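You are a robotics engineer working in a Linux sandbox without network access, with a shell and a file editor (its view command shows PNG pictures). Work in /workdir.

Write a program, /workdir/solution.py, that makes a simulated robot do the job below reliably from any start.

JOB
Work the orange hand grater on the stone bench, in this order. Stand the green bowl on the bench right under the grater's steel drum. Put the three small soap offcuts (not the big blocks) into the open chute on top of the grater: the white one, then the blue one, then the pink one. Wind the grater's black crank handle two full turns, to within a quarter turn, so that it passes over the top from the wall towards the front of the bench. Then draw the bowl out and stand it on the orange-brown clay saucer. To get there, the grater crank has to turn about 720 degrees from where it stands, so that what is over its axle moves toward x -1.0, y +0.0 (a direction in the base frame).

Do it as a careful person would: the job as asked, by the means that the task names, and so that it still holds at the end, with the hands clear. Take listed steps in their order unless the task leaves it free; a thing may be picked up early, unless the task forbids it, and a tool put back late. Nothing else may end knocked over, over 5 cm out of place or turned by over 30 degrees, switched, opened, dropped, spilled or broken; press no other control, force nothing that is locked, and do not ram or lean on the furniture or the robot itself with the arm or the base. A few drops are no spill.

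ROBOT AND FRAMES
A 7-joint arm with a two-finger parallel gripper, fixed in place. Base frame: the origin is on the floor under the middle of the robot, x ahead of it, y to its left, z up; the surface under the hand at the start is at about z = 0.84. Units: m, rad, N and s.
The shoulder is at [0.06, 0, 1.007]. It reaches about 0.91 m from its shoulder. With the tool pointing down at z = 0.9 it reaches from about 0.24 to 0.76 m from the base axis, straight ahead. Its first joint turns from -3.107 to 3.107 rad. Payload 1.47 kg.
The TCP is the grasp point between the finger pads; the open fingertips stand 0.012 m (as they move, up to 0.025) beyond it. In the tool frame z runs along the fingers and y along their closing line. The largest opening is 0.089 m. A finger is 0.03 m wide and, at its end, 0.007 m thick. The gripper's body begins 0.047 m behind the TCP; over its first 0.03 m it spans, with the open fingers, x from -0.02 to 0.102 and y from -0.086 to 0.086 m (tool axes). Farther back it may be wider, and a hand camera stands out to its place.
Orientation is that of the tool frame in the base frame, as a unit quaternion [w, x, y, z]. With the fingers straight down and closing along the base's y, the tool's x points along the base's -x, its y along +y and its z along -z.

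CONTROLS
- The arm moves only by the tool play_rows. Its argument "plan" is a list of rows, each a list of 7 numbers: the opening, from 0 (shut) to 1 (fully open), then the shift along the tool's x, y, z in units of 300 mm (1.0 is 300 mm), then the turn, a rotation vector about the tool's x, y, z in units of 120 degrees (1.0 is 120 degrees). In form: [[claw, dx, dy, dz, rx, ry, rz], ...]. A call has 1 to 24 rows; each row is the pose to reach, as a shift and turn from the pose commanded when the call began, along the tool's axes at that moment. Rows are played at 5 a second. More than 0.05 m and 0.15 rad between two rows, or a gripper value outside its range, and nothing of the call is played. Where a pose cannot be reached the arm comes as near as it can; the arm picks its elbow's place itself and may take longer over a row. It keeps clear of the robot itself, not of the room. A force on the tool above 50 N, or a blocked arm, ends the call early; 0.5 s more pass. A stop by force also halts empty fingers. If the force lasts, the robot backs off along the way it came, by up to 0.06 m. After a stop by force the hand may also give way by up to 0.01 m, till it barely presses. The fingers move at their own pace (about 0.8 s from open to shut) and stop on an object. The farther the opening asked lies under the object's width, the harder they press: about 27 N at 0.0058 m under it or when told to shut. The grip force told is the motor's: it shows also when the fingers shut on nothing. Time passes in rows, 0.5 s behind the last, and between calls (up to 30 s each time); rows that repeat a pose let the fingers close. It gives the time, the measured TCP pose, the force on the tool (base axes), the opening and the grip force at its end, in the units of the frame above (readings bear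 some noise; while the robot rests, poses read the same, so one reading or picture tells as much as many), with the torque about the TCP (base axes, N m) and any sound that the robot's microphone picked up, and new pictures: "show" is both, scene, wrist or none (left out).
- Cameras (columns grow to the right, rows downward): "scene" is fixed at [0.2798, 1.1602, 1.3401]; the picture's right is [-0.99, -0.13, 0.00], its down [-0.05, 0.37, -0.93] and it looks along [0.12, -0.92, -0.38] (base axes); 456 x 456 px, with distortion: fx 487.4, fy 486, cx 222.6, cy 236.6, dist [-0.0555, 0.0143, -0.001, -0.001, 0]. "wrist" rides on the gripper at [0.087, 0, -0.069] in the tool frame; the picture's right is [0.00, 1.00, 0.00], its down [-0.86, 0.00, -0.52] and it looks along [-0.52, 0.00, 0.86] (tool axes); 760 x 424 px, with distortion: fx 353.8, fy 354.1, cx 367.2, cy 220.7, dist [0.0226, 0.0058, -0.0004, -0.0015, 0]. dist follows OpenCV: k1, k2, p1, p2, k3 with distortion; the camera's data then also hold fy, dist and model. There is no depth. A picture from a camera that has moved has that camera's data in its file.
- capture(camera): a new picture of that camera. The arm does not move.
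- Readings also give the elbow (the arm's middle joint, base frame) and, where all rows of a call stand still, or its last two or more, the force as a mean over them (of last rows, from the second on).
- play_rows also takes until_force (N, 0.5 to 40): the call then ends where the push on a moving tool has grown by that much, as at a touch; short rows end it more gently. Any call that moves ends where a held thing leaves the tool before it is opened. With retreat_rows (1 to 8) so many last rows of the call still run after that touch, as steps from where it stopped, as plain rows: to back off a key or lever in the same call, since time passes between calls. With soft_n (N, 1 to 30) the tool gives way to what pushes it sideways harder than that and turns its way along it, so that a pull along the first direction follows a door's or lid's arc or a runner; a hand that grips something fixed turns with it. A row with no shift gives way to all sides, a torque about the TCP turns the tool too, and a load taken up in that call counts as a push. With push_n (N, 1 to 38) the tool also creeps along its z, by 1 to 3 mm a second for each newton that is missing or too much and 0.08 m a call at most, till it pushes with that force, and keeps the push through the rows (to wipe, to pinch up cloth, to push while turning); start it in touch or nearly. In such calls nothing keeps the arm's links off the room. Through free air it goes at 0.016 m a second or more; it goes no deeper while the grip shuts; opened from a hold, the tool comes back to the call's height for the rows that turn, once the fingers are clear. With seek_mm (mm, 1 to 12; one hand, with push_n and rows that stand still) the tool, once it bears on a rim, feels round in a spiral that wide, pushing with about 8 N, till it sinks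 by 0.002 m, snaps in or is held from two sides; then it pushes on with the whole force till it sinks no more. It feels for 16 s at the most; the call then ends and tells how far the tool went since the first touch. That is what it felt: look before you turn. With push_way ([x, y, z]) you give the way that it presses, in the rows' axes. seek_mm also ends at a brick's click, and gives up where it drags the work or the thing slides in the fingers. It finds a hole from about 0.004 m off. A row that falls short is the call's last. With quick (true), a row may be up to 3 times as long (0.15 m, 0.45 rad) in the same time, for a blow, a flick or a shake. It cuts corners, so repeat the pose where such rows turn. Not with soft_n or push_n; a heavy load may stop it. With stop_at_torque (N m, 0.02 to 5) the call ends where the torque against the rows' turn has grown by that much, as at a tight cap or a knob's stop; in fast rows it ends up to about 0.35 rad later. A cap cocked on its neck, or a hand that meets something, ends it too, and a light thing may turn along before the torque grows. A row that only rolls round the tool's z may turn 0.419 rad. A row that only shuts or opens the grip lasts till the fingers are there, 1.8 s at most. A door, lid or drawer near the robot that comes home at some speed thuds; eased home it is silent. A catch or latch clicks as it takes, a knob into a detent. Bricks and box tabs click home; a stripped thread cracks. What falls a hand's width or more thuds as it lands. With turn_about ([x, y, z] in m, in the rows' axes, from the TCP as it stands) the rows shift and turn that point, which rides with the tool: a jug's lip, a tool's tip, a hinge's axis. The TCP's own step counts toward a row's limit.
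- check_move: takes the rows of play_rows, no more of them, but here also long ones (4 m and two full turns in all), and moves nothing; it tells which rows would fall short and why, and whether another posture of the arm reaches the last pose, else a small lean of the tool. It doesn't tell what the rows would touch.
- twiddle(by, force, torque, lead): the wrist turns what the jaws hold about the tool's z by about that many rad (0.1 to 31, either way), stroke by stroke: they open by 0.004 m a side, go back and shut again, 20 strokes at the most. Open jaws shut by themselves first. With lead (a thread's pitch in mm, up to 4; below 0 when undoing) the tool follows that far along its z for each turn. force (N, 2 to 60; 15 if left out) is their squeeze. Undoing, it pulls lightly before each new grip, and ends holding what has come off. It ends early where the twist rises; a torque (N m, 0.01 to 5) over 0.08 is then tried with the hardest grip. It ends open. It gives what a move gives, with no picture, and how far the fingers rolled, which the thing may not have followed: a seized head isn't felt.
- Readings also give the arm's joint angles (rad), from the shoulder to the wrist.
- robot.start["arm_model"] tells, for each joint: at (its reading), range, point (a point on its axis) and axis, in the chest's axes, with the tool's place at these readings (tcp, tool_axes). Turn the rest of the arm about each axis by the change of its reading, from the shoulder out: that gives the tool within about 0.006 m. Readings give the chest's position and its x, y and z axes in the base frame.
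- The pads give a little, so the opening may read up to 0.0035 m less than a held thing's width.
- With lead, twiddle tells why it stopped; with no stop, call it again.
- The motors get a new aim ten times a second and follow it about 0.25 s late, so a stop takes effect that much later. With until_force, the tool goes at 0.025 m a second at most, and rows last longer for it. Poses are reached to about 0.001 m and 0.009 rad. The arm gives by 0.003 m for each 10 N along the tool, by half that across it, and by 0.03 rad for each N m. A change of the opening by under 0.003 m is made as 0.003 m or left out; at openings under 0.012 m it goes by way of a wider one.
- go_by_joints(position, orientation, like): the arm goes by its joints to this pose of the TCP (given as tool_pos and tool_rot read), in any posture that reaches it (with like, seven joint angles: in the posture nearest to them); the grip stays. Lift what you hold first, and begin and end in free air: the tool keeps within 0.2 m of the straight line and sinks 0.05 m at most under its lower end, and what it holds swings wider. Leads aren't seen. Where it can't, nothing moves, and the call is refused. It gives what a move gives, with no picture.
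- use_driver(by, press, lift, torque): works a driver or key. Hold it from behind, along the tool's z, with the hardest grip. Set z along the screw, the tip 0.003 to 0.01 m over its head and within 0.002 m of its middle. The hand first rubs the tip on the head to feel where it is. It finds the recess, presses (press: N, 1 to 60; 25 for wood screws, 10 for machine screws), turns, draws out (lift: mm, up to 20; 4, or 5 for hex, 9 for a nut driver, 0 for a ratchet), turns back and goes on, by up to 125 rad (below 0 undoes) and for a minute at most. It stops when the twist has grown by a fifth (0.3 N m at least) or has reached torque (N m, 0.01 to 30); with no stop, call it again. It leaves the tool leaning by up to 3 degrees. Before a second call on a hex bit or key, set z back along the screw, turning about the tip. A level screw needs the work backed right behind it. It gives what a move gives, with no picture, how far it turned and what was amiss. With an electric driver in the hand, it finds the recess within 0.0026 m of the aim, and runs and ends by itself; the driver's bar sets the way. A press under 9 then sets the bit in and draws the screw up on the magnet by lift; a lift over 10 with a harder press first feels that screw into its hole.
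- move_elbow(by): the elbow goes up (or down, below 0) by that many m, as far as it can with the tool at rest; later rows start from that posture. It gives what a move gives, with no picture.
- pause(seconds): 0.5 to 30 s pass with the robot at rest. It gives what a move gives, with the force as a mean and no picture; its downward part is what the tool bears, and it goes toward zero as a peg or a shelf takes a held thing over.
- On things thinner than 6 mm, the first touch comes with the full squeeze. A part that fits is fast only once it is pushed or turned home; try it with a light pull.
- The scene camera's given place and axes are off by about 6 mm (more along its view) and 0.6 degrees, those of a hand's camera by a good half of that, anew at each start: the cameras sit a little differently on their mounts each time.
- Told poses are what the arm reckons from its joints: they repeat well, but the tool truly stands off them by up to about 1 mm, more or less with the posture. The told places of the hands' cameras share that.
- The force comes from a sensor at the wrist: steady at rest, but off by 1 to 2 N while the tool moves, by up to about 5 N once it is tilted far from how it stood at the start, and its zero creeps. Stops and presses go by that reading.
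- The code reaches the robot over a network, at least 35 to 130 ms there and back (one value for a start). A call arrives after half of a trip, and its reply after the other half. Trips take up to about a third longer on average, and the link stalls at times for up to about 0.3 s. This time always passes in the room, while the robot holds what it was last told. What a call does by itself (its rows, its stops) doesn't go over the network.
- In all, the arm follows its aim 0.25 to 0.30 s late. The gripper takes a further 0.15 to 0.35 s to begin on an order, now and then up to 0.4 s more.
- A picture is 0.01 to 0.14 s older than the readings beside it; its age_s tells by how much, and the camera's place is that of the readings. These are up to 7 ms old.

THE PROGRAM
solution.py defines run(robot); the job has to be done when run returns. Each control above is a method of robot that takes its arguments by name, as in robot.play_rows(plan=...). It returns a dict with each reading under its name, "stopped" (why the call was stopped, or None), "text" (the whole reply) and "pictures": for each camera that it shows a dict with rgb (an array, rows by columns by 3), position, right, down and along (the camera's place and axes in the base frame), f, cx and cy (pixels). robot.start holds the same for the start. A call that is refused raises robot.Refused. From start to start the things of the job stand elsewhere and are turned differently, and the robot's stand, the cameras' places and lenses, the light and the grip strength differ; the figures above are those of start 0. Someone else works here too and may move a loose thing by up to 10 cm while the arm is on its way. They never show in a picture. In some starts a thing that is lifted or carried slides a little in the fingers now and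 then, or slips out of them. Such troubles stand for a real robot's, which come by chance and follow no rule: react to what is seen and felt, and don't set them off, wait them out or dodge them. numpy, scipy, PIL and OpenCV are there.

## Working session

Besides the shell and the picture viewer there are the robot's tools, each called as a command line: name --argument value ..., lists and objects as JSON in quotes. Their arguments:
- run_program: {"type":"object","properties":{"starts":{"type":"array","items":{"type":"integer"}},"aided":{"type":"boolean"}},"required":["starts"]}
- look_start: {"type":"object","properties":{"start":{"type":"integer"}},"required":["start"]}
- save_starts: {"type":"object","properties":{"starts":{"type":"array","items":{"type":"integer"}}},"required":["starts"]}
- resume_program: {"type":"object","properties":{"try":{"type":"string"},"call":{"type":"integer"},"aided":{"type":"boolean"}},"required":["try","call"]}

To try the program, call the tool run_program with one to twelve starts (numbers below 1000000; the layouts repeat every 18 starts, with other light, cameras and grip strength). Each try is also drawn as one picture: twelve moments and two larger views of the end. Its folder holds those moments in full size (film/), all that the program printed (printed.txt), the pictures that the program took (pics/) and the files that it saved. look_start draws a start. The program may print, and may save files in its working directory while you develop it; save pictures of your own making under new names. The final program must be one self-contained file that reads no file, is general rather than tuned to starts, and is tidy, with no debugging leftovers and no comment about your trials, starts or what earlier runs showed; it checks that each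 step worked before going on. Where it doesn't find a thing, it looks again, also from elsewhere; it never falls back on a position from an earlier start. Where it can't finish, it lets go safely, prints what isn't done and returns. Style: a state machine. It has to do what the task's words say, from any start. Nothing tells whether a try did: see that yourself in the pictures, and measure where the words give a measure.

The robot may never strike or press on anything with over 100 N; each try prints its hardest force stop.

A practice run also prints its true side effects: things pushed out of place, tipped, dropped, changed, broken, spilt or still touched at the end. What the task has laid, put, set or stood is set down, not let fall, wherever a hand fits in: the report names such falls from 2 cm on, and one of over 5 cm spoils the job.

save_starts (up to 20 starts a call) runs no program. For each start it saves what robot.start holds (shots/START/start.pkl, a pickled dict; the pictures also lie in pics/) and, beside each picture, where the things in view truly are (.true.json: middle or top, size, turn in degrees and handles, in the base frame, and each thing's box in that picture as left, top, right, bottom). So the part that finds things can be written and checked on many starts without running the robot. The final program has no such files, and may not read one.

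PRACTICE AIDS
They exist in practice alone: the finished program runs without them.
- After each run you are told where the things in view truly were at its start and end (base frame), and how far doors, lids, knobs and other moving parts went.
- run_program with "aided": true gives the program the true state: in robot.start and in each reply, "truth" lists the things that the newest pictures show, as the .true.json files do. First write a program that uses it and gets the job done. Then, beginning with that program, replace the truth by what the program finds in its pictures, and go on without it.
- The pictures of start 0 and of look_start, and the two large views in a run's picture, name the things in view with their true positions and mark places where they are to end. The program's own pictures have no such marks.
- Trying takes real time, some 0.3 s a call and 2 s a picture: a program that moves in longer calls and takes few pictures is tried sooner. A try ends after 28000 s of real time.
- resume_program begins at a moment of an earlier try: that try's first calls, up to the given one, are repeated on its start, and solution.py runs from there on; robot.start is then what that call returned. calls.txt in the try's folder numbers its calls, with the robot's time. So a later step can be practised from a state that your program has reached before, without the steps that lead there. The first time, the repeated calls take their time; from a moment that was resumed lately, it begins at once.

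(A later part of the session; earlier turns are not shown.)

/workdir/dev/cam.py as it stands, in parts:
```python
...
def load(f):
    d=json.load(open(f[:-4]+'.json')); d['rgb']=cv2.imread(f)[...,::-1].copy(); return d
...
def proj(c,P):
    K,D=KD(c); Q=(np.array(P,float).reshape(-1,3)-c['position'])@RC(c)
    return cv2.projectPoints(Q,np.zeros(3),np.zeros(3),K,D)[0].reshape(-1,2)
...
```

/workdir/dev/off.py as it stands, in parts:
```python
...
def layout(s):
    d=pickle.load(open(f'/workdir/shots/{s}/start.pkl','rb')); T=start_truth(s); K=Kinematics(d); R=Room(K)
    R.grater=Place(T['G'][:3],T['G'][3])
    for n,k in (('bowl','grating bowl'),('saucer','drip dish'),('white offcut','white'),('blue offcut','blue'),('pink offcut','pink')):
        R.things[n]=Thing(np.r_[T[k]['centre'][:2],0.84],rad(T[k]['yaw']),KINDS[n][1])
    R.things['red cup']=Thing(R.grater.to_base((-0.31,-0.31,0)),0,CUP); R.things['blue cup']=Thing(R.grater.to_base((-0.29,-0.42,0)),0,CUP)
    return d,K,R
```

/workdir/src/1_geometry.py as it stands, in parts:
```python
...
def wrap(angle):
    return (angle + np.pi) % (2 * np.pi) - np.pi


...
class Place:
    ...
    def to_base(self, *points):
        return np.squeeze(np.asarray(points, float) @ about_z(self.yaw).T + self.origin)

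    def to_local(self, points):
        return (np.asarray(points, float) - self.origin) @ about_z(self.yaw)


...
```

```bash
cd /workdir && cat src/2_planning.py src/3_arm.py
```

```text
# ---------------------------------------------------------------------------- planning

class Kinematics:
    """The arm's joints, from the model that comes with the start."""

    def __init__(self, start):
        model = start["arm_model"]
        chest, turn = np.array(start["chest position"]), np.array(start["chest axes"]).T
        self.rest, self.limits = np.array(model["at"]), np.array(model["range"])
        self.points = np.array(model["point"]) @ turn.T + chest
        self.joint_axes = np.array(model["axis"]) @ turn.T
        self.joint_axes /= np.linalg.norm(self.joint_axes, axis=1, keepdims=True)
        self.tcp = turn @ model["tcp"] + chest
        self.tool = turn @ np.array(model["tool_axes"]).T
        self.shoulder = self.points[0]

    def azimuth(self, point):
        return np.arctan2(point[1] - self.shoulder[1], point[0] - self.shoulder[0])

    def forward(self, joints):
        """The TCP, the tool's axes, and each joint's point and axis."""
        turn, shift = np.eye(3), np.zeros(3)
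        points, joint_axes = np.empty((7, 3)), np.empty((7, 3))
        for i in range(7):
            points[i], joint_axes[i] = turn @ self.points[i] + shift, turn @ self.joint_axes[i]
            step = cv2.Rodrigues(joint_axes[i] * (joints[i] - self.rest[i]))[0]
            turn, shift = step @ turn, step @ (shift - points[i]) + points[i]
        return turn @ self.tcp + shift, turn @ self.tool, points, joint_axes

    def follow(self, joints, pose, steps=6):
        """Joints for a pose by the least change, as the arm picks them, and what is missing."""
        wanted = axes(pose)
        for _ in range(steps):
            tcp, tool, points, joint_axes = self.forward(joints)
            error = np.r_[pose[:3] - tcp, 0.3 * cv2.Rodrigues(wanted @ tool.T)[0].ravel()]
            if np.linalg.norm(error) < 5e-4:
                break
            jacobian = np.vstack([np.cross(joint_axes, tcp - points).T, 0.3 * joint_axes.T])
            change = jacobian.T @ np.linalg.solve(jacobian @ jacobian.T + 1e-4 * np.eye(6), error)
            joints = joints + change * min(1.0, 0.3 / np.abs(change).max())
        return joints, np.linalg.norm(error), points, joint_axes

    def easy_posture(self, pose):
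        """Joints for a pose with the elbow up and the upper arm untwisted."""
        azimuth = self.azimuth(pose)
        joints = np.array([azimuth, -0.4, 0, 1.9, 0, 1.2, azimuth - pose[3]])
        for _ in range(6):
            joints[[0, 2]] += 0.5 * joints[2] * np.array([1, -1])
            joints = self.follow(joints, pose, steps=12)[0]
        return joints

    def slack(self, joints):
        """The angle left to the nearest joint limit or to the stretched elbow."""
        return min((joints - self.limits[:, 0]).min(), (self.limits[:, 1] - joints).min(),
                   joints[3] - 0.7)


def finger_balls(opening):
    """Balls (x, y, z, radius) in the tool frame that fill the fingers."""
    tip = fingertip(opening)
    return np.array([(x, side * (opening / 2 + radius), tip - depth, radius)
                     for side in (-1, 1) for x in (-0.011, 0, 0.011)
                     for depth, radius in ((0.003, 0.004), (0.016, 0.007), (0.027, 0.007),
                                           (0.038, 0.007))])


def hand_balls(opening):
    """The same for the knuckles, the body, its connector box and the camera."""
    swing = np.arccos((opening / 2 - 0.009) / 0.055) - rad(25.5)
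    knuckle = np.array([0.035 + 0.046 * np.cos(swing), -0.091 + 0.046 * np.sin(swing)])
    root = np.array([opening / 2 + 0.012, fingertip(opening) - 0.05])
    balls = [(0, side * y, z, 0.011) for side in (-1, 1)
             for y, z in (knuckle, (knuckle + root) / 2, root)]
    balls += [(x, y, -0.058, 0.012) for x in (-0.011, 0.011) for y in np.linspace(-0.043, 0.043, 6)]
    balls += [(x, y, z, 0.02) for z, half in ((-0.08, 0.009), (-0.105, 0.014), (-0.13, 0.018))
              for x in (-half, half) for y in np.linspace(-0.034, 0.034, 4)]
    balls += [(-0.047, y, z, 0.013) for y in (-0.008, 0.008) for z in (-0.09, -0.108)]
    balls += [(0, 0, z, 0.044) for z in (-0.165, -0.2, -0.24)]
    balls += [(0.087, 0, -0.076, 0.02), (0.068, 0, -0.095, 0.009), (0.05, 0, -0.11, 0.009)]
    return np.array(balls)


def load_balls(thing, pose):
    """The same for a thing that the tool holds at this pose."""
    points = (thing.to_base(thing.shape.points()[::3]) - pose[:3]) @ axes(pose)
    return np.c_[points, np.zeros(len(points))]


def placed(balls, pose):
    return np.c_[balls[:, :3] @ axes(pose).T + pose[:3], balls[:, 3]]


def arm_balls(points, joint_axes):
    """Balls in the base frame that fill the wrist and the forearm."""
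    elbow, wrist = points[3], points[5]
    middles = [wrist + offset * joint_axes[5] for offset in (-0.04, 0, 0.04)]
    middles += [wrist - offset * joint_axes[4] for offset in (0.07, 0.14, 0.21)]
    middles += [(elbow + middles[-1]) / 2, elbow]
    return np.c_[middles, np.full(len(middles), 0.058)]


def gap_to(prisms, balls):
    """The least gap between balls and upright prisms with rounded corners."""
    if not len(prisms):
        return 1.0
    offset = balls[:, None, :3] - prisms[:, :3]
    c, s, corner = np.cos(prisms[:, 3]), np.sin(prisms[:, 3]), prisms[:, 7]
    a = np.abs(offset[..., 0] * c + offset[..., 1] * s) - prisms[:, 4] + corner
    b = np.abs(offset[..., 1] * c - offset[..., 0] * s) - prisms[:, 5] + corner
    side = np.hypot(np.maximum(a, 0), np.maximum(b, 0)) + np.minimum(np.maximum(a, b), 0) - corner
    up = np.abs(offset[..., 2]) - prisms[:, 6]
    gap = np.hypot(np.maximum(side, 0), np.maximum(up, 0)) + np.minimum(np.maximum(side, up), 0)
    return (gap - balls[:, 3:]).min()


def between(start, waypoints, step=0.04, turn=0.13, pivot=np.zeros(3)):
    """Poses in short steps through the waypoints; the tool point `pivot` goes straight."""
    poses = []
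    for end in waypoints:
        a, b = (shifted(pose, axes(pose) @ pivot) for pose in (start, end))
        angle = np.abs(b[3:] - a[3:]).sum()
        length = np.linalg.norm(b[:3] - a[:3]) + angle * np.linalg.norm(pivot)
        count = int(np.ceil(max(length / step, angle / turn, 1)))
        for k in range(1, count + 1):
            middle = a + (b - a) * k / count
            poses.append(pose_with(pivot, middle[:3], *middle[3:]))
        start = end
    return poses


class Room:
    """What is known to stand where, and how much room a move leaves."""

    ROOMY = 0.02

    def __init__(self, kinematics):
        self.kinematics = kinematics
        self.grater = None
        self.crank_angle = 0.0
        self.things = {}

    def handle(self, angle, v):
        return self.grater.to_base((CRANK_RADIUS * np.cos(angle), v,
                                    AXLE_H + CRANK_RADIUS * np.sin(angle)))

    def spot(self):
        return self.grater.to_base((SPOUT_U, 0, 0))

    def obstacles(self, without=(), extra=()):
        prisms = [thing.prism() for name, thing in self.things.items() if name not in without]
        prisms += [thing.prism() for thing in extra]
        if self.grater is not None:
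            for box in np.reshape(FITTINGS, (-1, 3, 2)):
                prisms.append([*self.grater.to_base(box.mean(axis=1)), self.grater.yaw,
                               *(box[:, 1] - box[:, 0]) / 2, 0])
            if "handle" not in without:
                prisms.append([*self.handle(self.crank_angle, np.mean(HANDLE_V)), self.grater.yaw,
                               HANDLE_WIDTH / 2, np.ptp(HANDLE_V) / 2, HANDLE_WIDTH / 2, 0])
        return np.reshape(prisms, (-1, 8))

    def hand_room(self, poses, opening, obstacles, load=None):
        """The least gap that the hand and its load leave at these poses."""
        bench = BENCH_Z if self.grater is None else self.grater.origin[2]
        column = [*self.kinematics.shoulder[:2], bench, 0, 0.075, 0.075, 0.25, 0.075]
        ends = finger_balls(opening) if load is None else np.vstack([finger_balls(opening), load])
        body = hand_balls(opening)
        ends, body = (np.vstack([placed(balls, pose) for pose in poses]) for balls in (ends, body))
        return min(gap_to(np.vstack([obstacles, column]), np.vstack([ends, body])),
                   (body[:, 2] - body[:, 3]).min() - bench)

    def arm_room(self, joints, poses, obstacles):
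        """The least gap of the arm's links, or less where it runs short of reach or joint
        travel; and the joints at the end."""
        bench = BENCH_Z if self.grater is None else self.grater.origin[2]
        enough = min(0.15, self.kinematics.slack(joints) - 0.01)
        room, balls = 1.0, []
        for pose in poses:
            joints, missing, points, joint_axes = self.kinematics.follow(joints, pose)
            slack = self.kinematics.slack(joints)
            if missing > 0.003 or slack < enough - 0.1:
                return -1.0, joints
            room = min(room, self.ROOMY + 0.15 * (slack - enough))
            balls.append(arm_balls(points, joint_axes))
        balls = np.vstack(balls)
        return min(room, gap_to(obstacles, balls), (balls[:, 2] - balls[:, 3]).min() - bench), joints

    def unwound(self, pose):
        """The same pose, with the yaw that keeps the last joint within its half turn."""
        azimuth = self.kinematics.azimuth(pose)
        return np.r_[pose[:3], azimuth + wrap(pose[3] - azimuth), pose[4:]]

    def detours(self, start, end):
        """Ways from one pose to another, the plainest first."""
        yield [end]
        for lift in (0.02, 0.05, 0.1, 0.2):
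            level = max(start[2], end[2], min(start[2], end[2]) + lift)
            yield [raised(start, level - start[2]), raised(end, level - end[2]), end]
            if self.grater is None:
                continue
            for lane in (-0.17, -0.26):
                a, b = (shifted(pose, heading(self.grater.yaw)
                                * min(0, lane - self.grater.to_local(pose[:3])[0]))
                        for pose in (start, end))
                a, b = (raised(pose, max(0, min(start[2], end[2]) + lift - pose[2]))
                        for pose in (a, b))
                yield [a, b, end]
                yield [a, raised(b, level - b[2]), end]
                yield [np.r_[(a[:3] + b[:3]) / 2, (start[3:] + end[3:]) / 2], end]
                yield [np.r_[a[:3], end[3:]], b, end]

    def route(self, joints, start, end, opening, obstacles, load=None, pivot=np.zeros(3)):
        """The first roomy way, or else the roomiest: (gap, waypoints, joints at the end)."""
        wanted = min(self.ROOMY, self.hand_room([start, end], opening, obstacles, load) - 0.002)
        best = (-1.0, [end], joints)
        for waypoints in self.detours(start, end):
            room = self.hand_room(between(start, waypoints, 0.02, pivot=pivot), opening,
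                                  obstacles, load)
            if room <= max(best[0], min(0.0, wanted)):
                continue
            arm, last = self.arm_room(joints, between(start, waypoints, pivot=pivot), obstacles)
            if min(room, arm) > best[0]:
                best = (min(room, arm), waypoints, last)
            if best[0] >= wanted:
                break
        return best


# ---------------------------------------------------------------------------- moving

class Trouble(Exception):
    """A step didn't work; the state machine decides what to do next."""


class Arm:
    """Plays poses on the robot and keeps its latest readings."""

    ROWS_PER_CALL = 24

    def __init__(self, robot):
        self.robot = robot
        self.reading = robot.start
        self.kinematics = Kinematics(robot.start)
        self.opening = FULL_OPENING
        azimuth = self.kinematics.azimuth(self.reading["tool_pos"])
        self.pose = self.measured(azimuth - self.joints[6])

    @property
    def joints(self):
        return np.array(self.reading["joint angles"])

    @property
    def width(self):
        return self.reading["opening"]

    def measured(self, near_yaw):
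        w, x, y, z = self.reading["tool_rot"]
        turn = Rotation.from_quat([x, y, z, w]) * Rotation.from_rotvec([np.pi, 0, 0])
        yaw, lean, pitch = turn.as_euler("ZXY")
        return np.r_[self.reading["tool_pos"], near_yaw + wrap(yaw - near_yaw), -pitch, lean]

    def play(self, poses, loaded=False, **options):
        """Plays one call; returns why it stopped, or None. Under a load the arm gives, so the
        next rows then count from the last pose asked instead of the measured one."""
        tool = axes(self.pose)
        plan = [[self.opening / FULL_OPENING, *(pose[:3] - self.pose[:3]) @ tool / 0.3,
                 *Rotation.from_matrix(tool.T @ axes(pose)).as_rotvec() / rad(120)]
                for pose in poses]
        self.reading = self.robot.play_rows(plan=np.array(plan).tolist(), **options)
        stopped = self.reading["stopped"]
        if loaded and not stopped:
            self.pose = poses[-1]
        else:
            self.pose = self.measured((self.pose[3] + poses[-1][3]) / 2)
        return stopped

    def move(self, *waypoints, step=0.04, turn=0.13, pivot=np.zeros(3), **options):
        """Goes through the waypoints; returns why it stopped short, or None."""
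        poses = between(self.pose, waypoints, step, turn, pivot)
        while poses:
            count = 1
            while count < min(len(poses), self.ROWS_PER_CALL) and \
                    np.abs(poses[count][3:] - self.pose[3:]).sum() < 2.6:
                count += 1
            part, poses = poses[:count], poses[count:]
            if stopped := self.play(part, **options):
                return stopped
            if np.linalg.norm(self.pose[:3] - part[-1][:3]) > 0.012 or \
                    np.abs(self.pose[3:] - part[-1][3:]).max() > 0.06:
                return "the arm fell short"
            if poses:
                poses = between(self.pose, poses[:1], 0.048, 0.145) + poses[1:]
        return None

    def go(self, *waypoints, **options):
        """A move that is expected to meet nothing."""
        if stopped := self.move(*waypoints, **options):
            raise Trouble(stopped)

    def grip(self, opening):
        closing, self.opening = opening < self.opening, opening
        self.play([self.pose] * 2, loaded=closing)

    def untwist(self):
        """Brings the elbow back up where it has wandered; for free air only."""
        if abs(self.joints[2]) < 1.1:
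            return
        x, y, z, w = Rotation.from_matrix(axes(self.pose)).as_quat().tolist()
        try:
            self.reading = self.robot.go_by_joints(
                position=self.pose[:3].tolist(), orientation=[w, x, y, z],
                like=self.kinematics.easy_posture(self.pose).tolist())
        except self.robot.Refused:
            return
        self.pose = self.measured(self.pose[3])
```

```bash
cd /workdir && cat dev/off.py dev/truth.py dev/cam.py dev/mont.py dev/collect.py
```

```text
import sys,pickle,glob,time; sys.path.insert(0,'/workdir/dev')
from truth import start_truth
for f in sorted(glob.glob('/workdir/src/*.py')): exec(compile(open(f).read(),f,'exec'))
np.set_printoptions(precision=3,suppress=True,linewidth=190)
def layout(s):
    d=pickle.load(open(f'/workdir/shots/{s}/start.pkl','rb')); T=start_truth(s); K=Kinematics(d); R=Room(K)
    R.grater=Place(T['G'][:3],T['G'][3])
    for n,k in (('bowl','grating bowl'),('saucer','drip dish'),('white offcut','white'),('blue offcut','blue'),('pink offcut','pink')):
        R.things[n]=Thing(np.r_[T[k]['centre'][:2],0.84],rad(T[k]['yaw']),KINDS[n][1])
    R.things['red cup']=Thing(R.grater.to_base((-0.31,-0.31,0)),0,CUP); R.things['blue cup']=Thing(R.grater.to_base((-0.29,-0.42,0)),0,CUP)
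    return d,K,R
import json,numpy as np
def start_truth(s):
    T={}
    for c in('scene','wrist'):
        for t in json.load(open(f'/workdir/shots/{s%18}/pics/000_{c}.true.json'))['things']:
            n=t['name']
            if n=='soap offcut': n={0.016:'white',0.019:'blue',0.022:'pink'}[t['size'][2]]
            T[n]=t
    sp=T['grater bowl spot']; yaw=np.radians(sp['yaw']-90)
    T['G']=np.r_[np.array(sp['top'][:2])+0.03*np.array([np.cos(yaw),np.sin(yaw)]),0.84,yaw]
    return T
import numpy as np, cv2, json
def load(f):
    d=json.load(open(f[:-4]+'.json')); d['rgb']=cv2.imread(f)[...,::-1].copy(); return d
def KD(c): return np.array([[c['f'],0,c['cx']],[0,c.get('fy',c['f']),c['cy']],[0,0,1.]]),np.array(c.get('dist',[0]*5),float)
def RC(c):
    R=np.column_stack([c['right'],c['down'],c['along']]); u,_,v=np.linalg.svd(R); return u@v
def ray(c,uv):
    K,D=KD(c); n=cv2.undistortPoints(np.array(uv,float).reshape(-1,1,2),K,D).reshape(-1,2)
    d=np.c_[n,np.ones(len(n))]@RC(c).T; return d/np.linalg.norm(d,axis=1)[:,None]
def proj(c,P):
    K,D=KD(c); Q=(np.array(P,float).reshape(-1,3)-c['position'])@RC(c)
    return cv2.projectPoints(Q,np.zeros(3),np.zeros(3),K,D)[0].reshape(-1,2)
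def onz(c,uv,z):
    d=ray(c,uv); p=np.array(c['position']); return p+d*((z-p[2])/d[:,2])[:,None]
def tri(obs):
    A=np.zeros((3,3));b=np.zeros(3)
    for c,uv in obs:
        d=ray(c,uv)[0]; M=np.eye(3)-np.outer(d,d); A+=M; b+=M@c['position']
    P=np.linalg.solve(A,b); return P,[np.round(proj(c,P)[0]-uv,1).tolist() for c,uv in obs]
import sys,cv2,numpy as np
# usage: mont.py out cols scale files...
out=sys.argv[1]; cols=int(sys.argv[2]); sc=float(sys.argv[3]); ims=[]
for f in sys.argv[4:]:
    im=cv2.imread(f); im=cv2.resize(im,None,fx=sc,fy=sc,interpolation=cv2.INTER_AREA if sc<1 else cv2.INTER_CUBIC)
    cv2.putText(im,'/'.join(f.split('/')[-3::2]),(3,14),0,0.45,(0,255,255),1); ims.append(im)
h=max(i.shape[0] for i in ims); w=max(i.shape[1] for i in ims)
ims=[cv2.copyMakeBorder(i,0,h-i.shape[0],0,w-i.shape[1],0) for i in ims]
while len(ims)%cols: ims.append(np.zeros_like(ims[0]))
cv2.imwrite(out,np.vstack([np.hstack(ims[i:i+cols]) for i in range(0,len(ims),cols)]))

import pickle
def run(robot):
    arm=Arm(robot); room=Room(arm.kinematics)
    sp=[t for t in robot.start['truth'] if t['name']=='grater bowl spot'][0]; yaw=rad(sp['yaw']-90)
    G=room.grater=Place(np.r_[sp['top'][:2],0.84]+0.03*heading(yaw),yaw)
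    out=[dict(robot.start)]
    def look(p,tag):
        p=room.unwound(p)
        r,way,q=room.route(arm.joints,arm.pose,p,arm.opening,room.obstacles())
        if r<0.01: print(tag,'no route',r); return
        st=arm.move(*way)
        c=robot.capture(camera='wrist')
        print(tag,round(r,3),len(way),st,np.round(q-arm.joints,2),arm.joints)
        out.append({**arm.reading,**c,'tag':tag})
    top=G.to_base((0,0,CHUTE_TOP))
    look(viewing_pose(top,0.38,yaw,rad(38)),'g0')
    look(viewing_pose(top,0.27,yaw+rad(50),rad(22)),'g1')
    look(viewing_pose(top,0.23,yaw,rad(8)),'g2')
    look(viewing_pose(top,0.27,yaw-rad(40),rad(25)),'g3')
    for v in (0.27,0.0,-0.25):
        look(viewing_pose(G.to_base((-0.24,v,0)),0.54,yaw,rad(-6)),f's{v}')
    pickle.dump(out,open('views.pkl','wb'))
```

```bash
cd /workdir && ls runs/005_start18/pics; cat runs/005_start18/printed.txt; python dev/mont.py /tmp/a.png 2 1 runs/005_start18/pics/*wrist.png
```

```text
000_scene.json
000_scene.png
000_wrist.json
000_wrist.png
004_wrist.json
004_wrist.png
006_wrist.json
006_wrist.png
008_wrist.json
008_wrist.png
011_wrist.json
011_wrist.png
013_wrist.json
013_wrist.png
016_wrist.json
016_wrist.png
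018_wrist.json
018_wrist.png
g0 0.08 1 None [-0.23 -0.1   0.12 -0.01  0.41  0.03 -0.3 ] [-0.089 -0.948  0.433  2.34  -0.07   0.531  0.447]
g1 0.091 1 None [ 0.01 -0.01 -0.01  0.   -0.01 -0.    0.01] [ 0.949 -0.454 -0.763  1.904  0.361  0.876 -0.888]
g2 0.079 1 None [ 0. -0. -0.  0.  0. -0. -0.] [ 0.443 -0.213 -0.028  1.78  -0.328  0.962  0.525]
g3 0.081 1 None [-0.    0.01  0.01 -0.   -0.    0.01 -0.  ] [ 0.51   0.091  0.363  1.45  -1.014  1.585  1.545]
s0.27 0.011 3 None [-0.02 -0.01  0.01  0.02  0.   -0.01  0.  ] [ 0.857  0.37   0.443  0.764 -0.595  1.843  1.042]
s0.0 0.064 1 None [-0.09 -0.01  0.05  0.01  0.04 -0.01 -0.03] [ 0.539 -0.469  0.056  1.717 -0.215  1.527  0.562]
s-0.25 0.157 1 None [-0.02  0.    0.01  0.    0.01 -0.   -0.  ] [ 0.506 -0.705 -0.391  1.806 -0.309  1.55   0.079]
```

View /tmp/a.png

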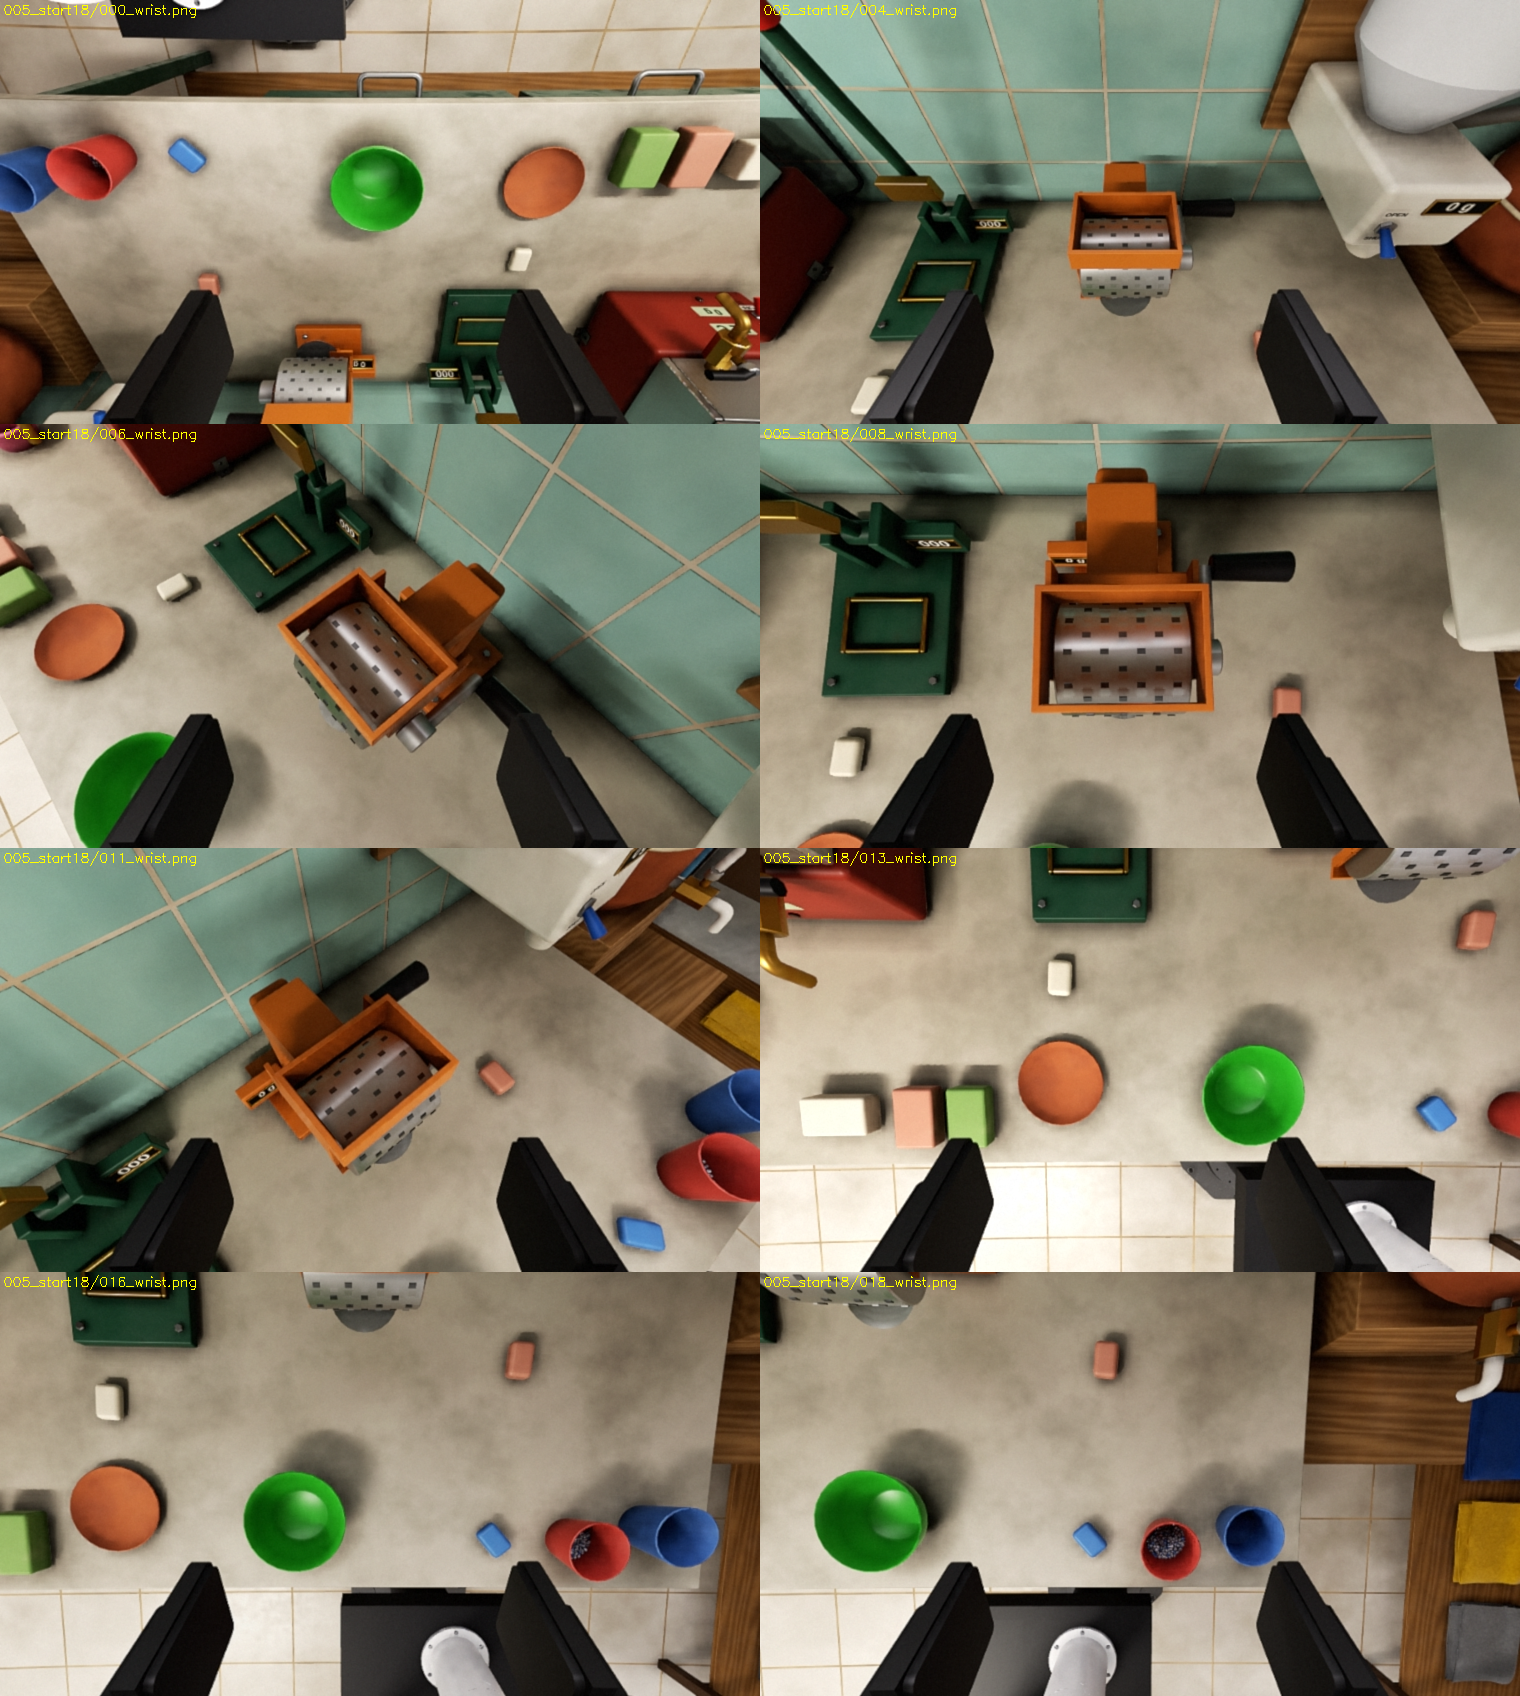

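```bash
cd /workdir && python - <<'E'
import pickle,cv2,numpy as np
ims=[];w=[]
for s in range(18):
    d=pickle.load(open(f'shots/{s}/start.pkl','rb'))
    im=d['pictures']['scene']['rgb'][...,::-1].copy(); im=cv2.resize(im,(330,330),interpolation=cv2.INTER_AREA); cv2.putText(im,str(s),(3,14),0,0.5,(0,255,255),1); ims.append(im)
    im=d['pictures']['wrist']['rgb'][...,::-1].copy(); im=cv2.resize(im,(494,276),interpolation=cv2.INTER_AREA); cv2.putText(im,str(s),(3,14),0,0.5,(0,255,255),1); w.append(im)
cv2.imwrite('/tmp/a.png',np.vstack([np.hstack(ims[i:i+6]) for i in range(0,18,6)]))
w+= [np.zeros_like(w[0])]*2
cv2.imwrite('/tmp/b.png',np.vstack([np.hstack(w[i:i+4]) for i in range(0,20,4)]))
E
```

```text
(no output)
```

View /tmp/a.png

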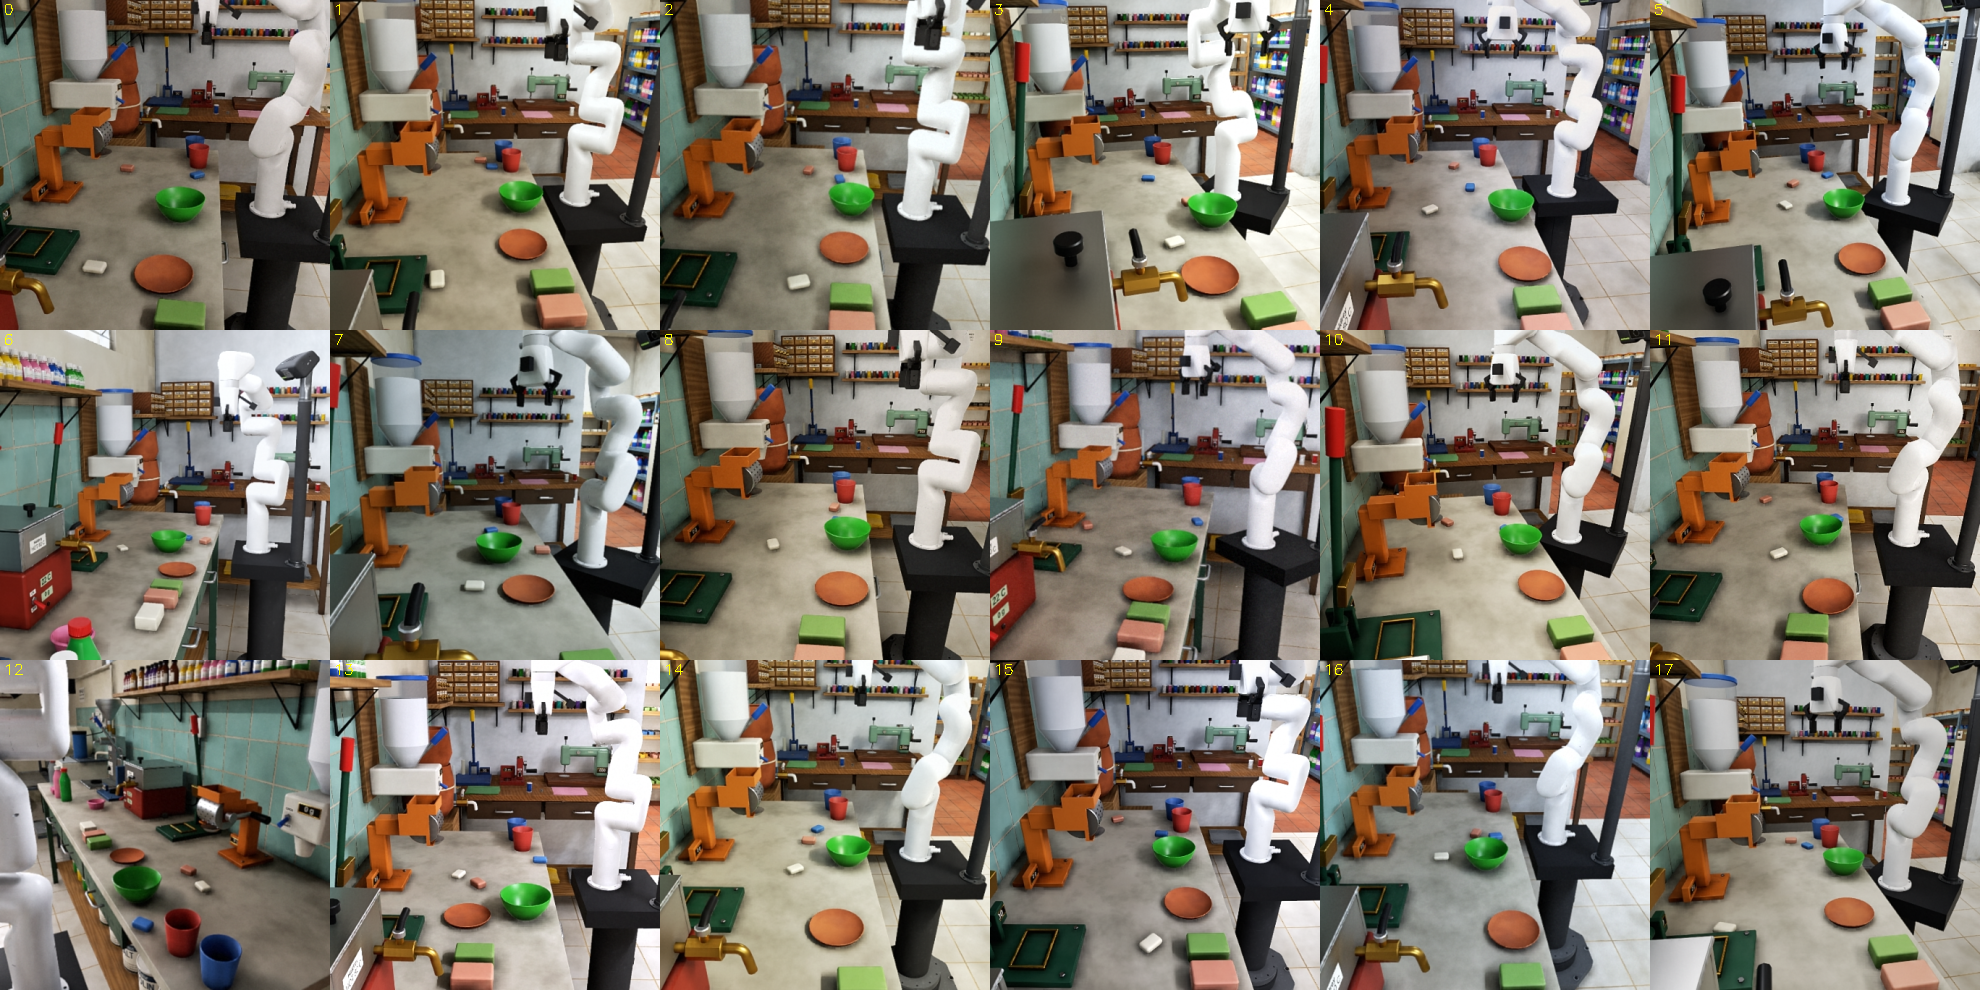

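View /tmp/b.png

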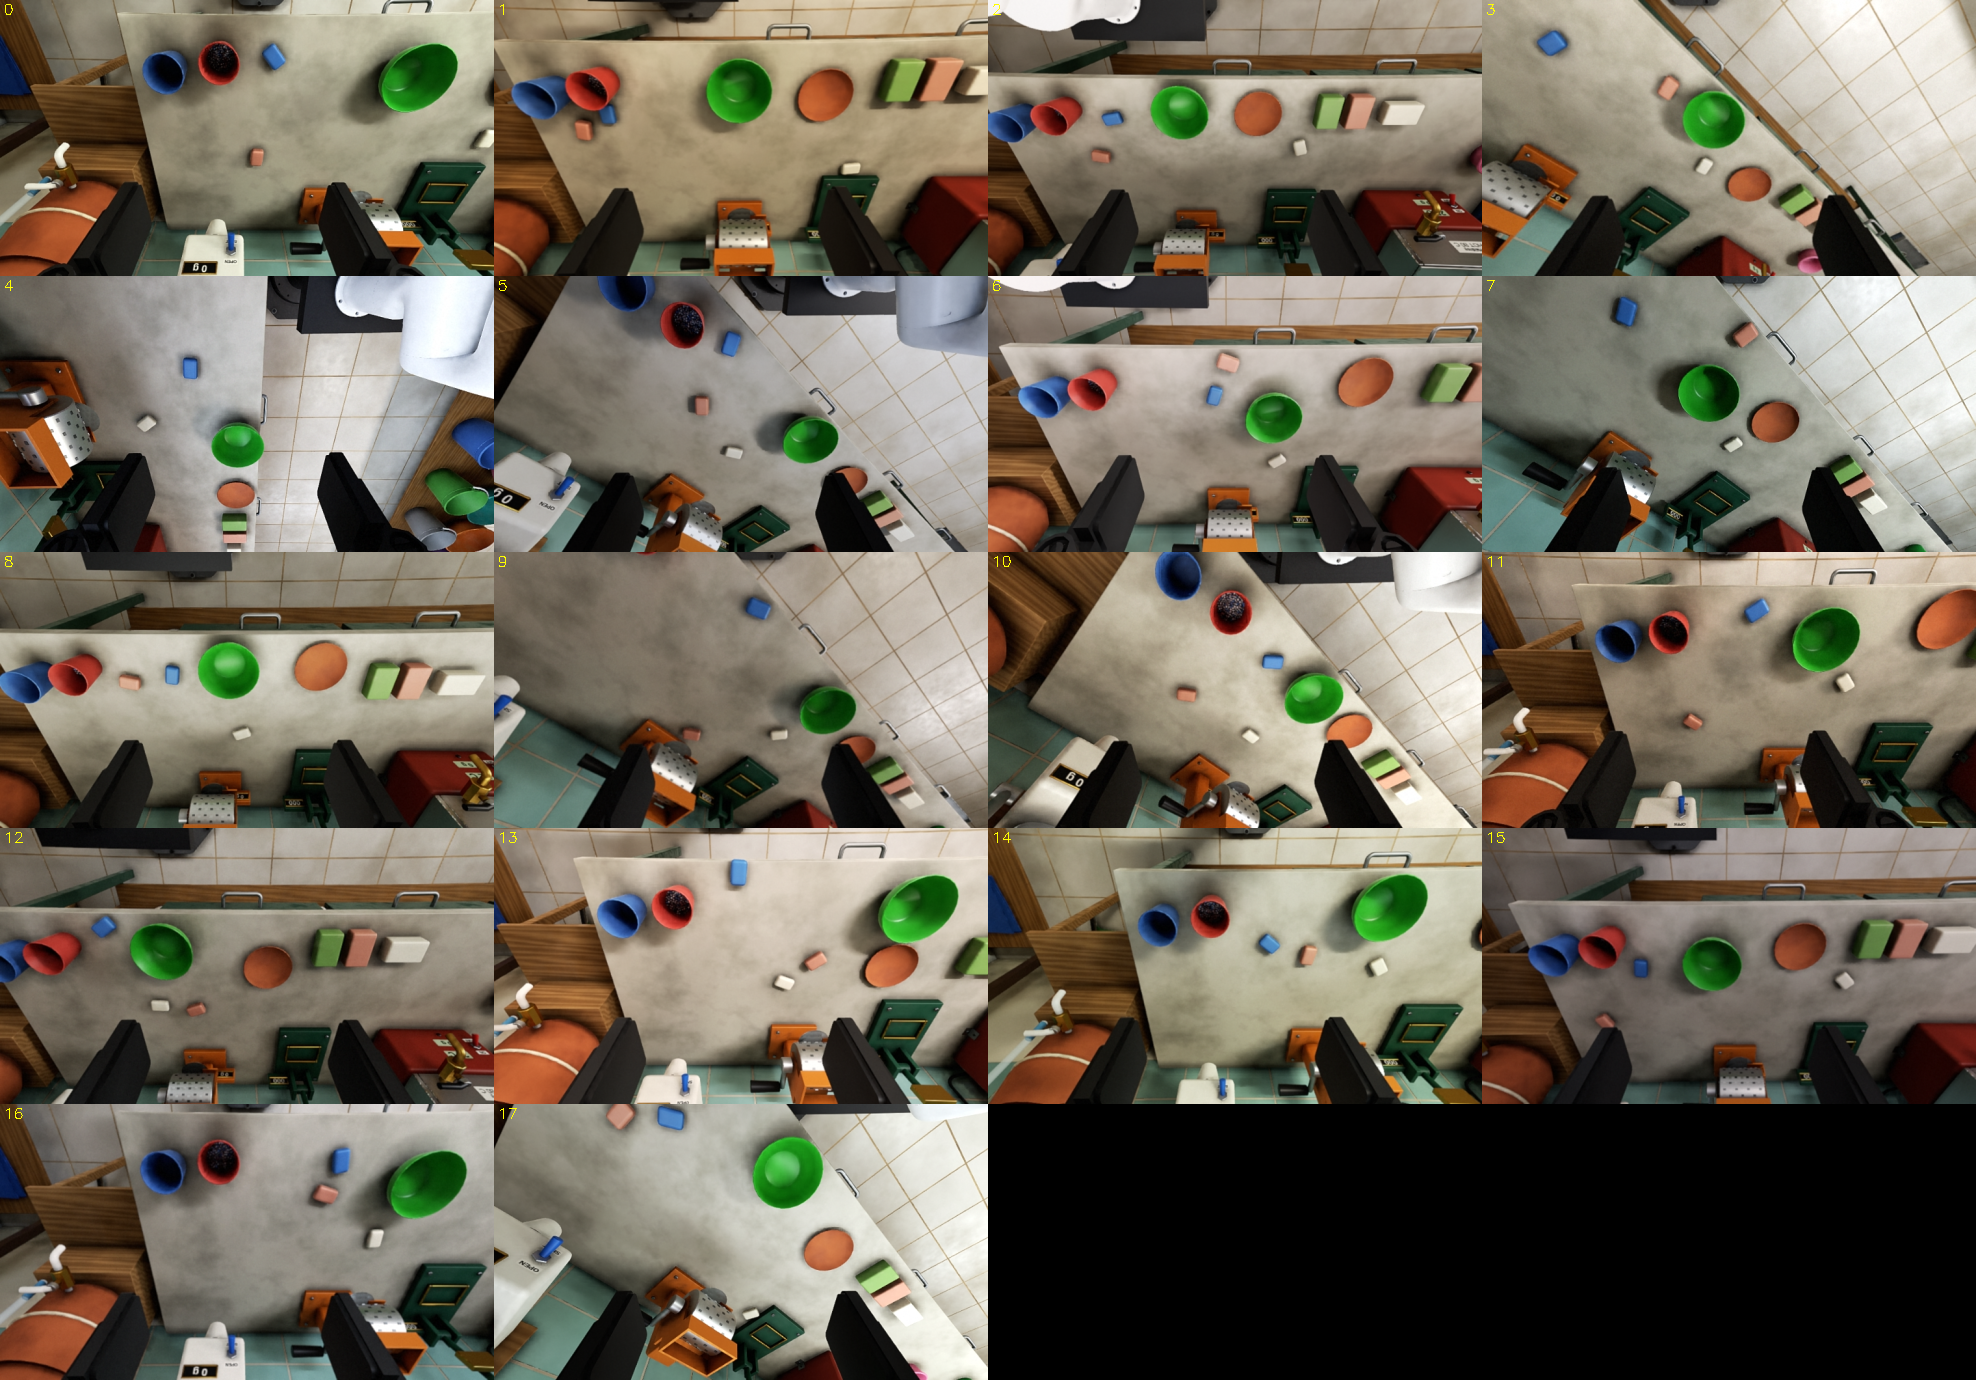

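```bash
cd /workdir && python - <<'E'
exec(open('dev/off.py').read())
d=pickle.load(open('runs/005_start18/views.pkl','rb'))
for t in d[6]['truth']: print(t)
for s in range(18):
    st,K,R=layout(s)
    print(s,' '.join(f"{n[:5]}({R.grater.to_local(t.origin)[0]:.2f},{R.grater.to_local(t.origin)[1]:.2f},{np.degrees(wrap(2*(t.yaw-R.grater.yaw))/2):.0f})" for n,t in list(R.things.items())[:5]))
E
```

```text
{'name': 'grating bowl', 'centre': [0.352, 0.266, 0.87], 'size': [0.14, 0.136, 0.061], 'yaw': -150.0, 'tilt': 0, 'foot_top_z': [0.84, 0.901]}
{'name': 'grater bowl spot', 'top': [0.596, 0.17, 0.84], 'size': [0.16, 0.16], 'yaw': 90.0}
{'name': 'soap offcut', 'centre': [0.518, 0.536, 0.848], 'size': [0.05, 0.034, 0.016], 'yaw': 177.0, 'tilt': 0, 'foot_top_z': [0.84, 0.856]}
{'name': 'soap offcut', 'centre': [0.315, -0.026, 0.849], 'size': [0.05, 0.034, 0.019], 'yaw': -140.0, 'tilt': 0, 'foot_top_z': [0.84, 0.859]}
{'name': 'soap offcut', 'centre': [0.578, -0.052, 0.851], 'size': [0.05, 0.034, 0.022], 'yaw': -5.0, 'tilt': 0, 'foot_top_z': [0.84, 0.862]}
{'name': 'grater crank', 'centre': [0.63, 0.162, 1.04], 'handles': [[0.706, 0.053, 1.04]], 'moves': 'turns', 'axis': [0.0, -1.0, 0.0], 'pivot': [0.626, 0.112, 1.04], 'now': -0.0, 'shut_open': [0.0, 360.0]}
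{'name': 'drip dish', 'centre': [0.363, 0.538, 0.847], 'size': [0.128, 0.125, 0.014], 'yaw': 167.0, 'tilt': 0, 'foot_top_z': [0.84, 0.854]}
{'name': 'doser gate lever', 'centre': [0.609, -0.115, 1.092], 'handles': [[0.603, -0.115, 1.089]], 'moves': 'turns', 'axis': [0.0, 1.0, 0.0], 'pivot': [0.626, -0.115, 1.102], 'now': -0.0, 'shut_open': [0.0, 60.0]}
0 bowl(-0.27,0.10,30) sauce(-0.26,0.37,-13) white(-0.11,0.37,-3) blue (-0.31,-0.20,40) pink (-0.05,-0.22,-5)
1 bowl(-0.30,-0.01,-33) sauce(-0.27,0.20,27) white(-0.06,0.31,-84) blue (-0.23,-0.33,-3) pink (-0.19,-0.40,-12)
2 bowl(-0.32,-0.01,-11) sauce(-0.30,0.19,-54) white(-0.19,0.32,19) blue (-0.28,-0.20,-79) pink (-0.16,-0.26,78)
3 bowl(-0.34,0.21,-1) sauce(-0.24,0.45,74) white(-0.20,0.30,15) blue (-0.21,-0.13,-19) pink (-0.31,0.10,7)
4 bowl(-0.33,0.15,74) sauce(-0.32,0.39,-63) white(-0.08,0.10,37) blue (-0.22,-0.05,84) pink (-0.16,-0.28,63)
5 bowl(-0.32,0.09,69) sauce(-0.30,0.34,-5) white(-0.13,0.01,-61) blue (-0.34,-0.21,25) pink (-0.18,-0.16,42)
6 bowl(-0.23,0.11,23) sauce(-0.31,0.33,-25) white(-0.05,0.15,-51) blue (-0.27,-0.04,-16) pink (-0.36,-0.00,71)
7 bowl(-0.22,0.03,-57) sauce(-0.27,0.23,87) white(-0.14,0.20,-7) blue (-0.22,-0.20,18) pink (-0.36,-0.00,-7)
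8 bowl(-0.32,0.04,-74) sauce(-0.31,0.27,-53) white(-0.10,0.07,-68) blue (-0.29,-0.11,-10) pink (-0.27,-0.22,77)
9 bowl(-0.31,0.23,3) sauce(-0.28,0.46,-80) white(-0.16,0.24,-37) blue (-0.35,-0.07,-67) pink (0.02,0.05,-58)
10 bowl(-0.31,-0.02,1) sauce(-0.31,0.18,34) white(-0.10,-0.01,-88) blue (-0.29,-0.15,-48) pink (-0.07,-0.24,-55)
11 bowl(-0.29,0.02,5) sauce(-0.32,0.30,5) white(-0.16,0.12,39) blue (-0.34,-0.13,-57) pink (-0.04,-0.29,50)
12 bowl(-0.31,-0.06,-65) sauce(-0.25,0.19,-84) white(-0.12,-0.12,88) blue (-0.36,-0.20,-57) pink (-0.11,-0.01,-70)
13 bowl(-0.30,0.19,0) sauce(-0.14,0.22,-90) white(-0.09,-0.05,68) blue (-0.37,-0.18,-3) pink (-0.16,0.02,-52)
14 bowl(-0.32,0.06,59) sauce(-0.27,0.38,-35) white(-0.16,0.12,37) blue (-0.23,-0.17,50) pink (-0.19,-0.07,-7)
15 bowl(-0.26,-0.07,-41) sauce(-0.29,0.15,-73) white(-0.19,0.29,45) blue (-0.23,-0.25,-9) pink (-0.05,-0.39,25)
16 bowl(-0.26,0.12,17) sauce(-0.31,0.42,-61) white(-0.11,0.08,4) blue (-0.30,-0.05,9) pink (-0.23,-0.07,73)
17 bowl(-0.31,-0.06,4) sauce(-0.26,0.19,74) white(0.05,0.21,-21) blue (-0.21,-0.30,-58) pink (-0.15,-0.37,-6)
```

```bash
cd /workdir && cat > dev/data.py <<'E'
exec(open('/workdir/dev/off.py').read())
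def views_of(s):
    return pickle.load(open(f'/workdir/runs/005_start{s}/views.pkl','rb'))
E
python - <<'E'
exec(open('/workdir/dev/data.py').read())
import cam
import matplotlib
E
python - <<'E'
exec(open('/workdir/dev/data.py').read())
import cam
stats={}
def sample(pic,P,r=1):
    uv=cam.proj(pic,P); out=[]
    for (u,v),p in zip(uv,np.reshape(P,(-1,3))):
        if (p-pic['position'])@np.array(pic['along'])<0.05: continue
        u,v=int(round(u)),int(round(v))
        if r<u<pic['rgb'].shape[1]-r and r<v<pic['rgb'].shape[0]-r: out.append(pic['rgb'][v-r:v+r+1,u-r:u+r+1].reshape(-1,3).mean(0))
    return np.array(out).reshape(-1,3)
for s in range(18,27):
    st,K,R=layout(s%18); V=views_of(s)
    line=f'{s}: '
    for d in V:
        for c,pic in d['pictures'].items():
            P=R.grater.to_base([(u,v,0) for u in np.linspace(-0.38,0,12) for v in np.linspace(-0.4,0.4,20)])
            b=sample(pic,P); b=b[b.max(1)>40]
            if len(b)>5:
                m=np.median(b/b[:,1:2],0); line+=f"{c[0]}{d.get('tag','')}({m[0]:.2f},{m[2]:.2f},{np.median(b[:,1]):.0f}) "
    print(line)
E
```

```text
18: s(1.05,0.88,144) w(1.08,0.86,162) wg0(1.09,0.85,146) wg1(1.08,0.85,154) wg2(1.09,0.85,153) wg3(1.10,0.85,147) ws0.27(1.08,0.86,166) ws0.0(1.08,0.86,150) ws-0.25(1.08,0.87,158) 
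19: s(1.01,0.96,188) w(1.00,0.95,195) wg0(1.00,0.96,183) wg1(1.00,0.96,182) wg2(1.00,0.95,188) wg3(1.01,0.95,185) ws0.0(1.00,0.95,191) ws-0.25(1.00,0.96,192) 
20: s(1.06,0.89,169) w(1.03,0.88,180) wg0(1.04,0.89,176) wg1(1.03,0.89,191) wg2(1.04,0.88,171) wg3(1.05,0.87,160) ws0.27(1.03,0.89,181) ws0.0(1.04,0.88,184) ws-0.25(1.04,0.88,175) 
21: s(1.04,0.88,144) w(1.02,0.92,148) wg0(1.03,0.92,162) wg1(1.02,0.93,153) wg2(1.02,0.93,170) wg3(1.04,0.92,152) ws0.27(1.02,0.92,169) ws0.0(1.02,0.92,158) ws-0.25(1.02,0.92,161) 
22: s(1.05,0.85,131) w(1.07,0.84,119) wg0(1.08,0.84,105) wg1(1.07,0.85,120) wg2(1.07,0.84,121) wg3(1.09,0.83,113) ws0.0(1.07,0.84,119) ws-0.25(1.07,0.84,127) 
23: s(1.04,0.87,150) w(1.03,0.88,155) wg0(1.03,0.88,162) wg1(1.02,0.89,181) wg2(1.03,0.89,160) wg3(1.04,0.88,167) ws0.27(1.02,0.89,155) ws0.0(1.03,0.89,152) ws-0.25(1.02,0.90,163) 
24: s(0.99,0.92,167) w(1.04,0.88,175) wg0(1.04,0.88,150) wg1(1.04,0.88,166) wg2(1.04,0.88,159) wg3(1.05,0.87,148) ws0.0(1.04,0.88,158) ws-0.25(1.04,0.89,168) 
25: s(1.09,0.83,113) w(1.03,0.85,124) wg0(1.03,0.83,100) wg1(1.03,0.83,95) wg2(1.03,0.84,117) wg3(1.04,0.83,103) ws0.27(1.03,0.84,125) ws0.0(1.03,0.84,118) ws-0.25(1.03,0.84,114) 
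26: s(1.02,0.92,167) w(1.04,0.93,188) wg0(1.04,0.93,184) wg1(1.04,0.94,191) wg2(1.04,0.92,213) wg3(1.05,0.92,180) ws0.0(1.04,0.93,200) ws-0.25(1.04,0.93,197) Traceback (most recent call last):
  File "<stdin>", line 3, in <module>
ModuleNotFoundError: No module named 'matplotlib'
```

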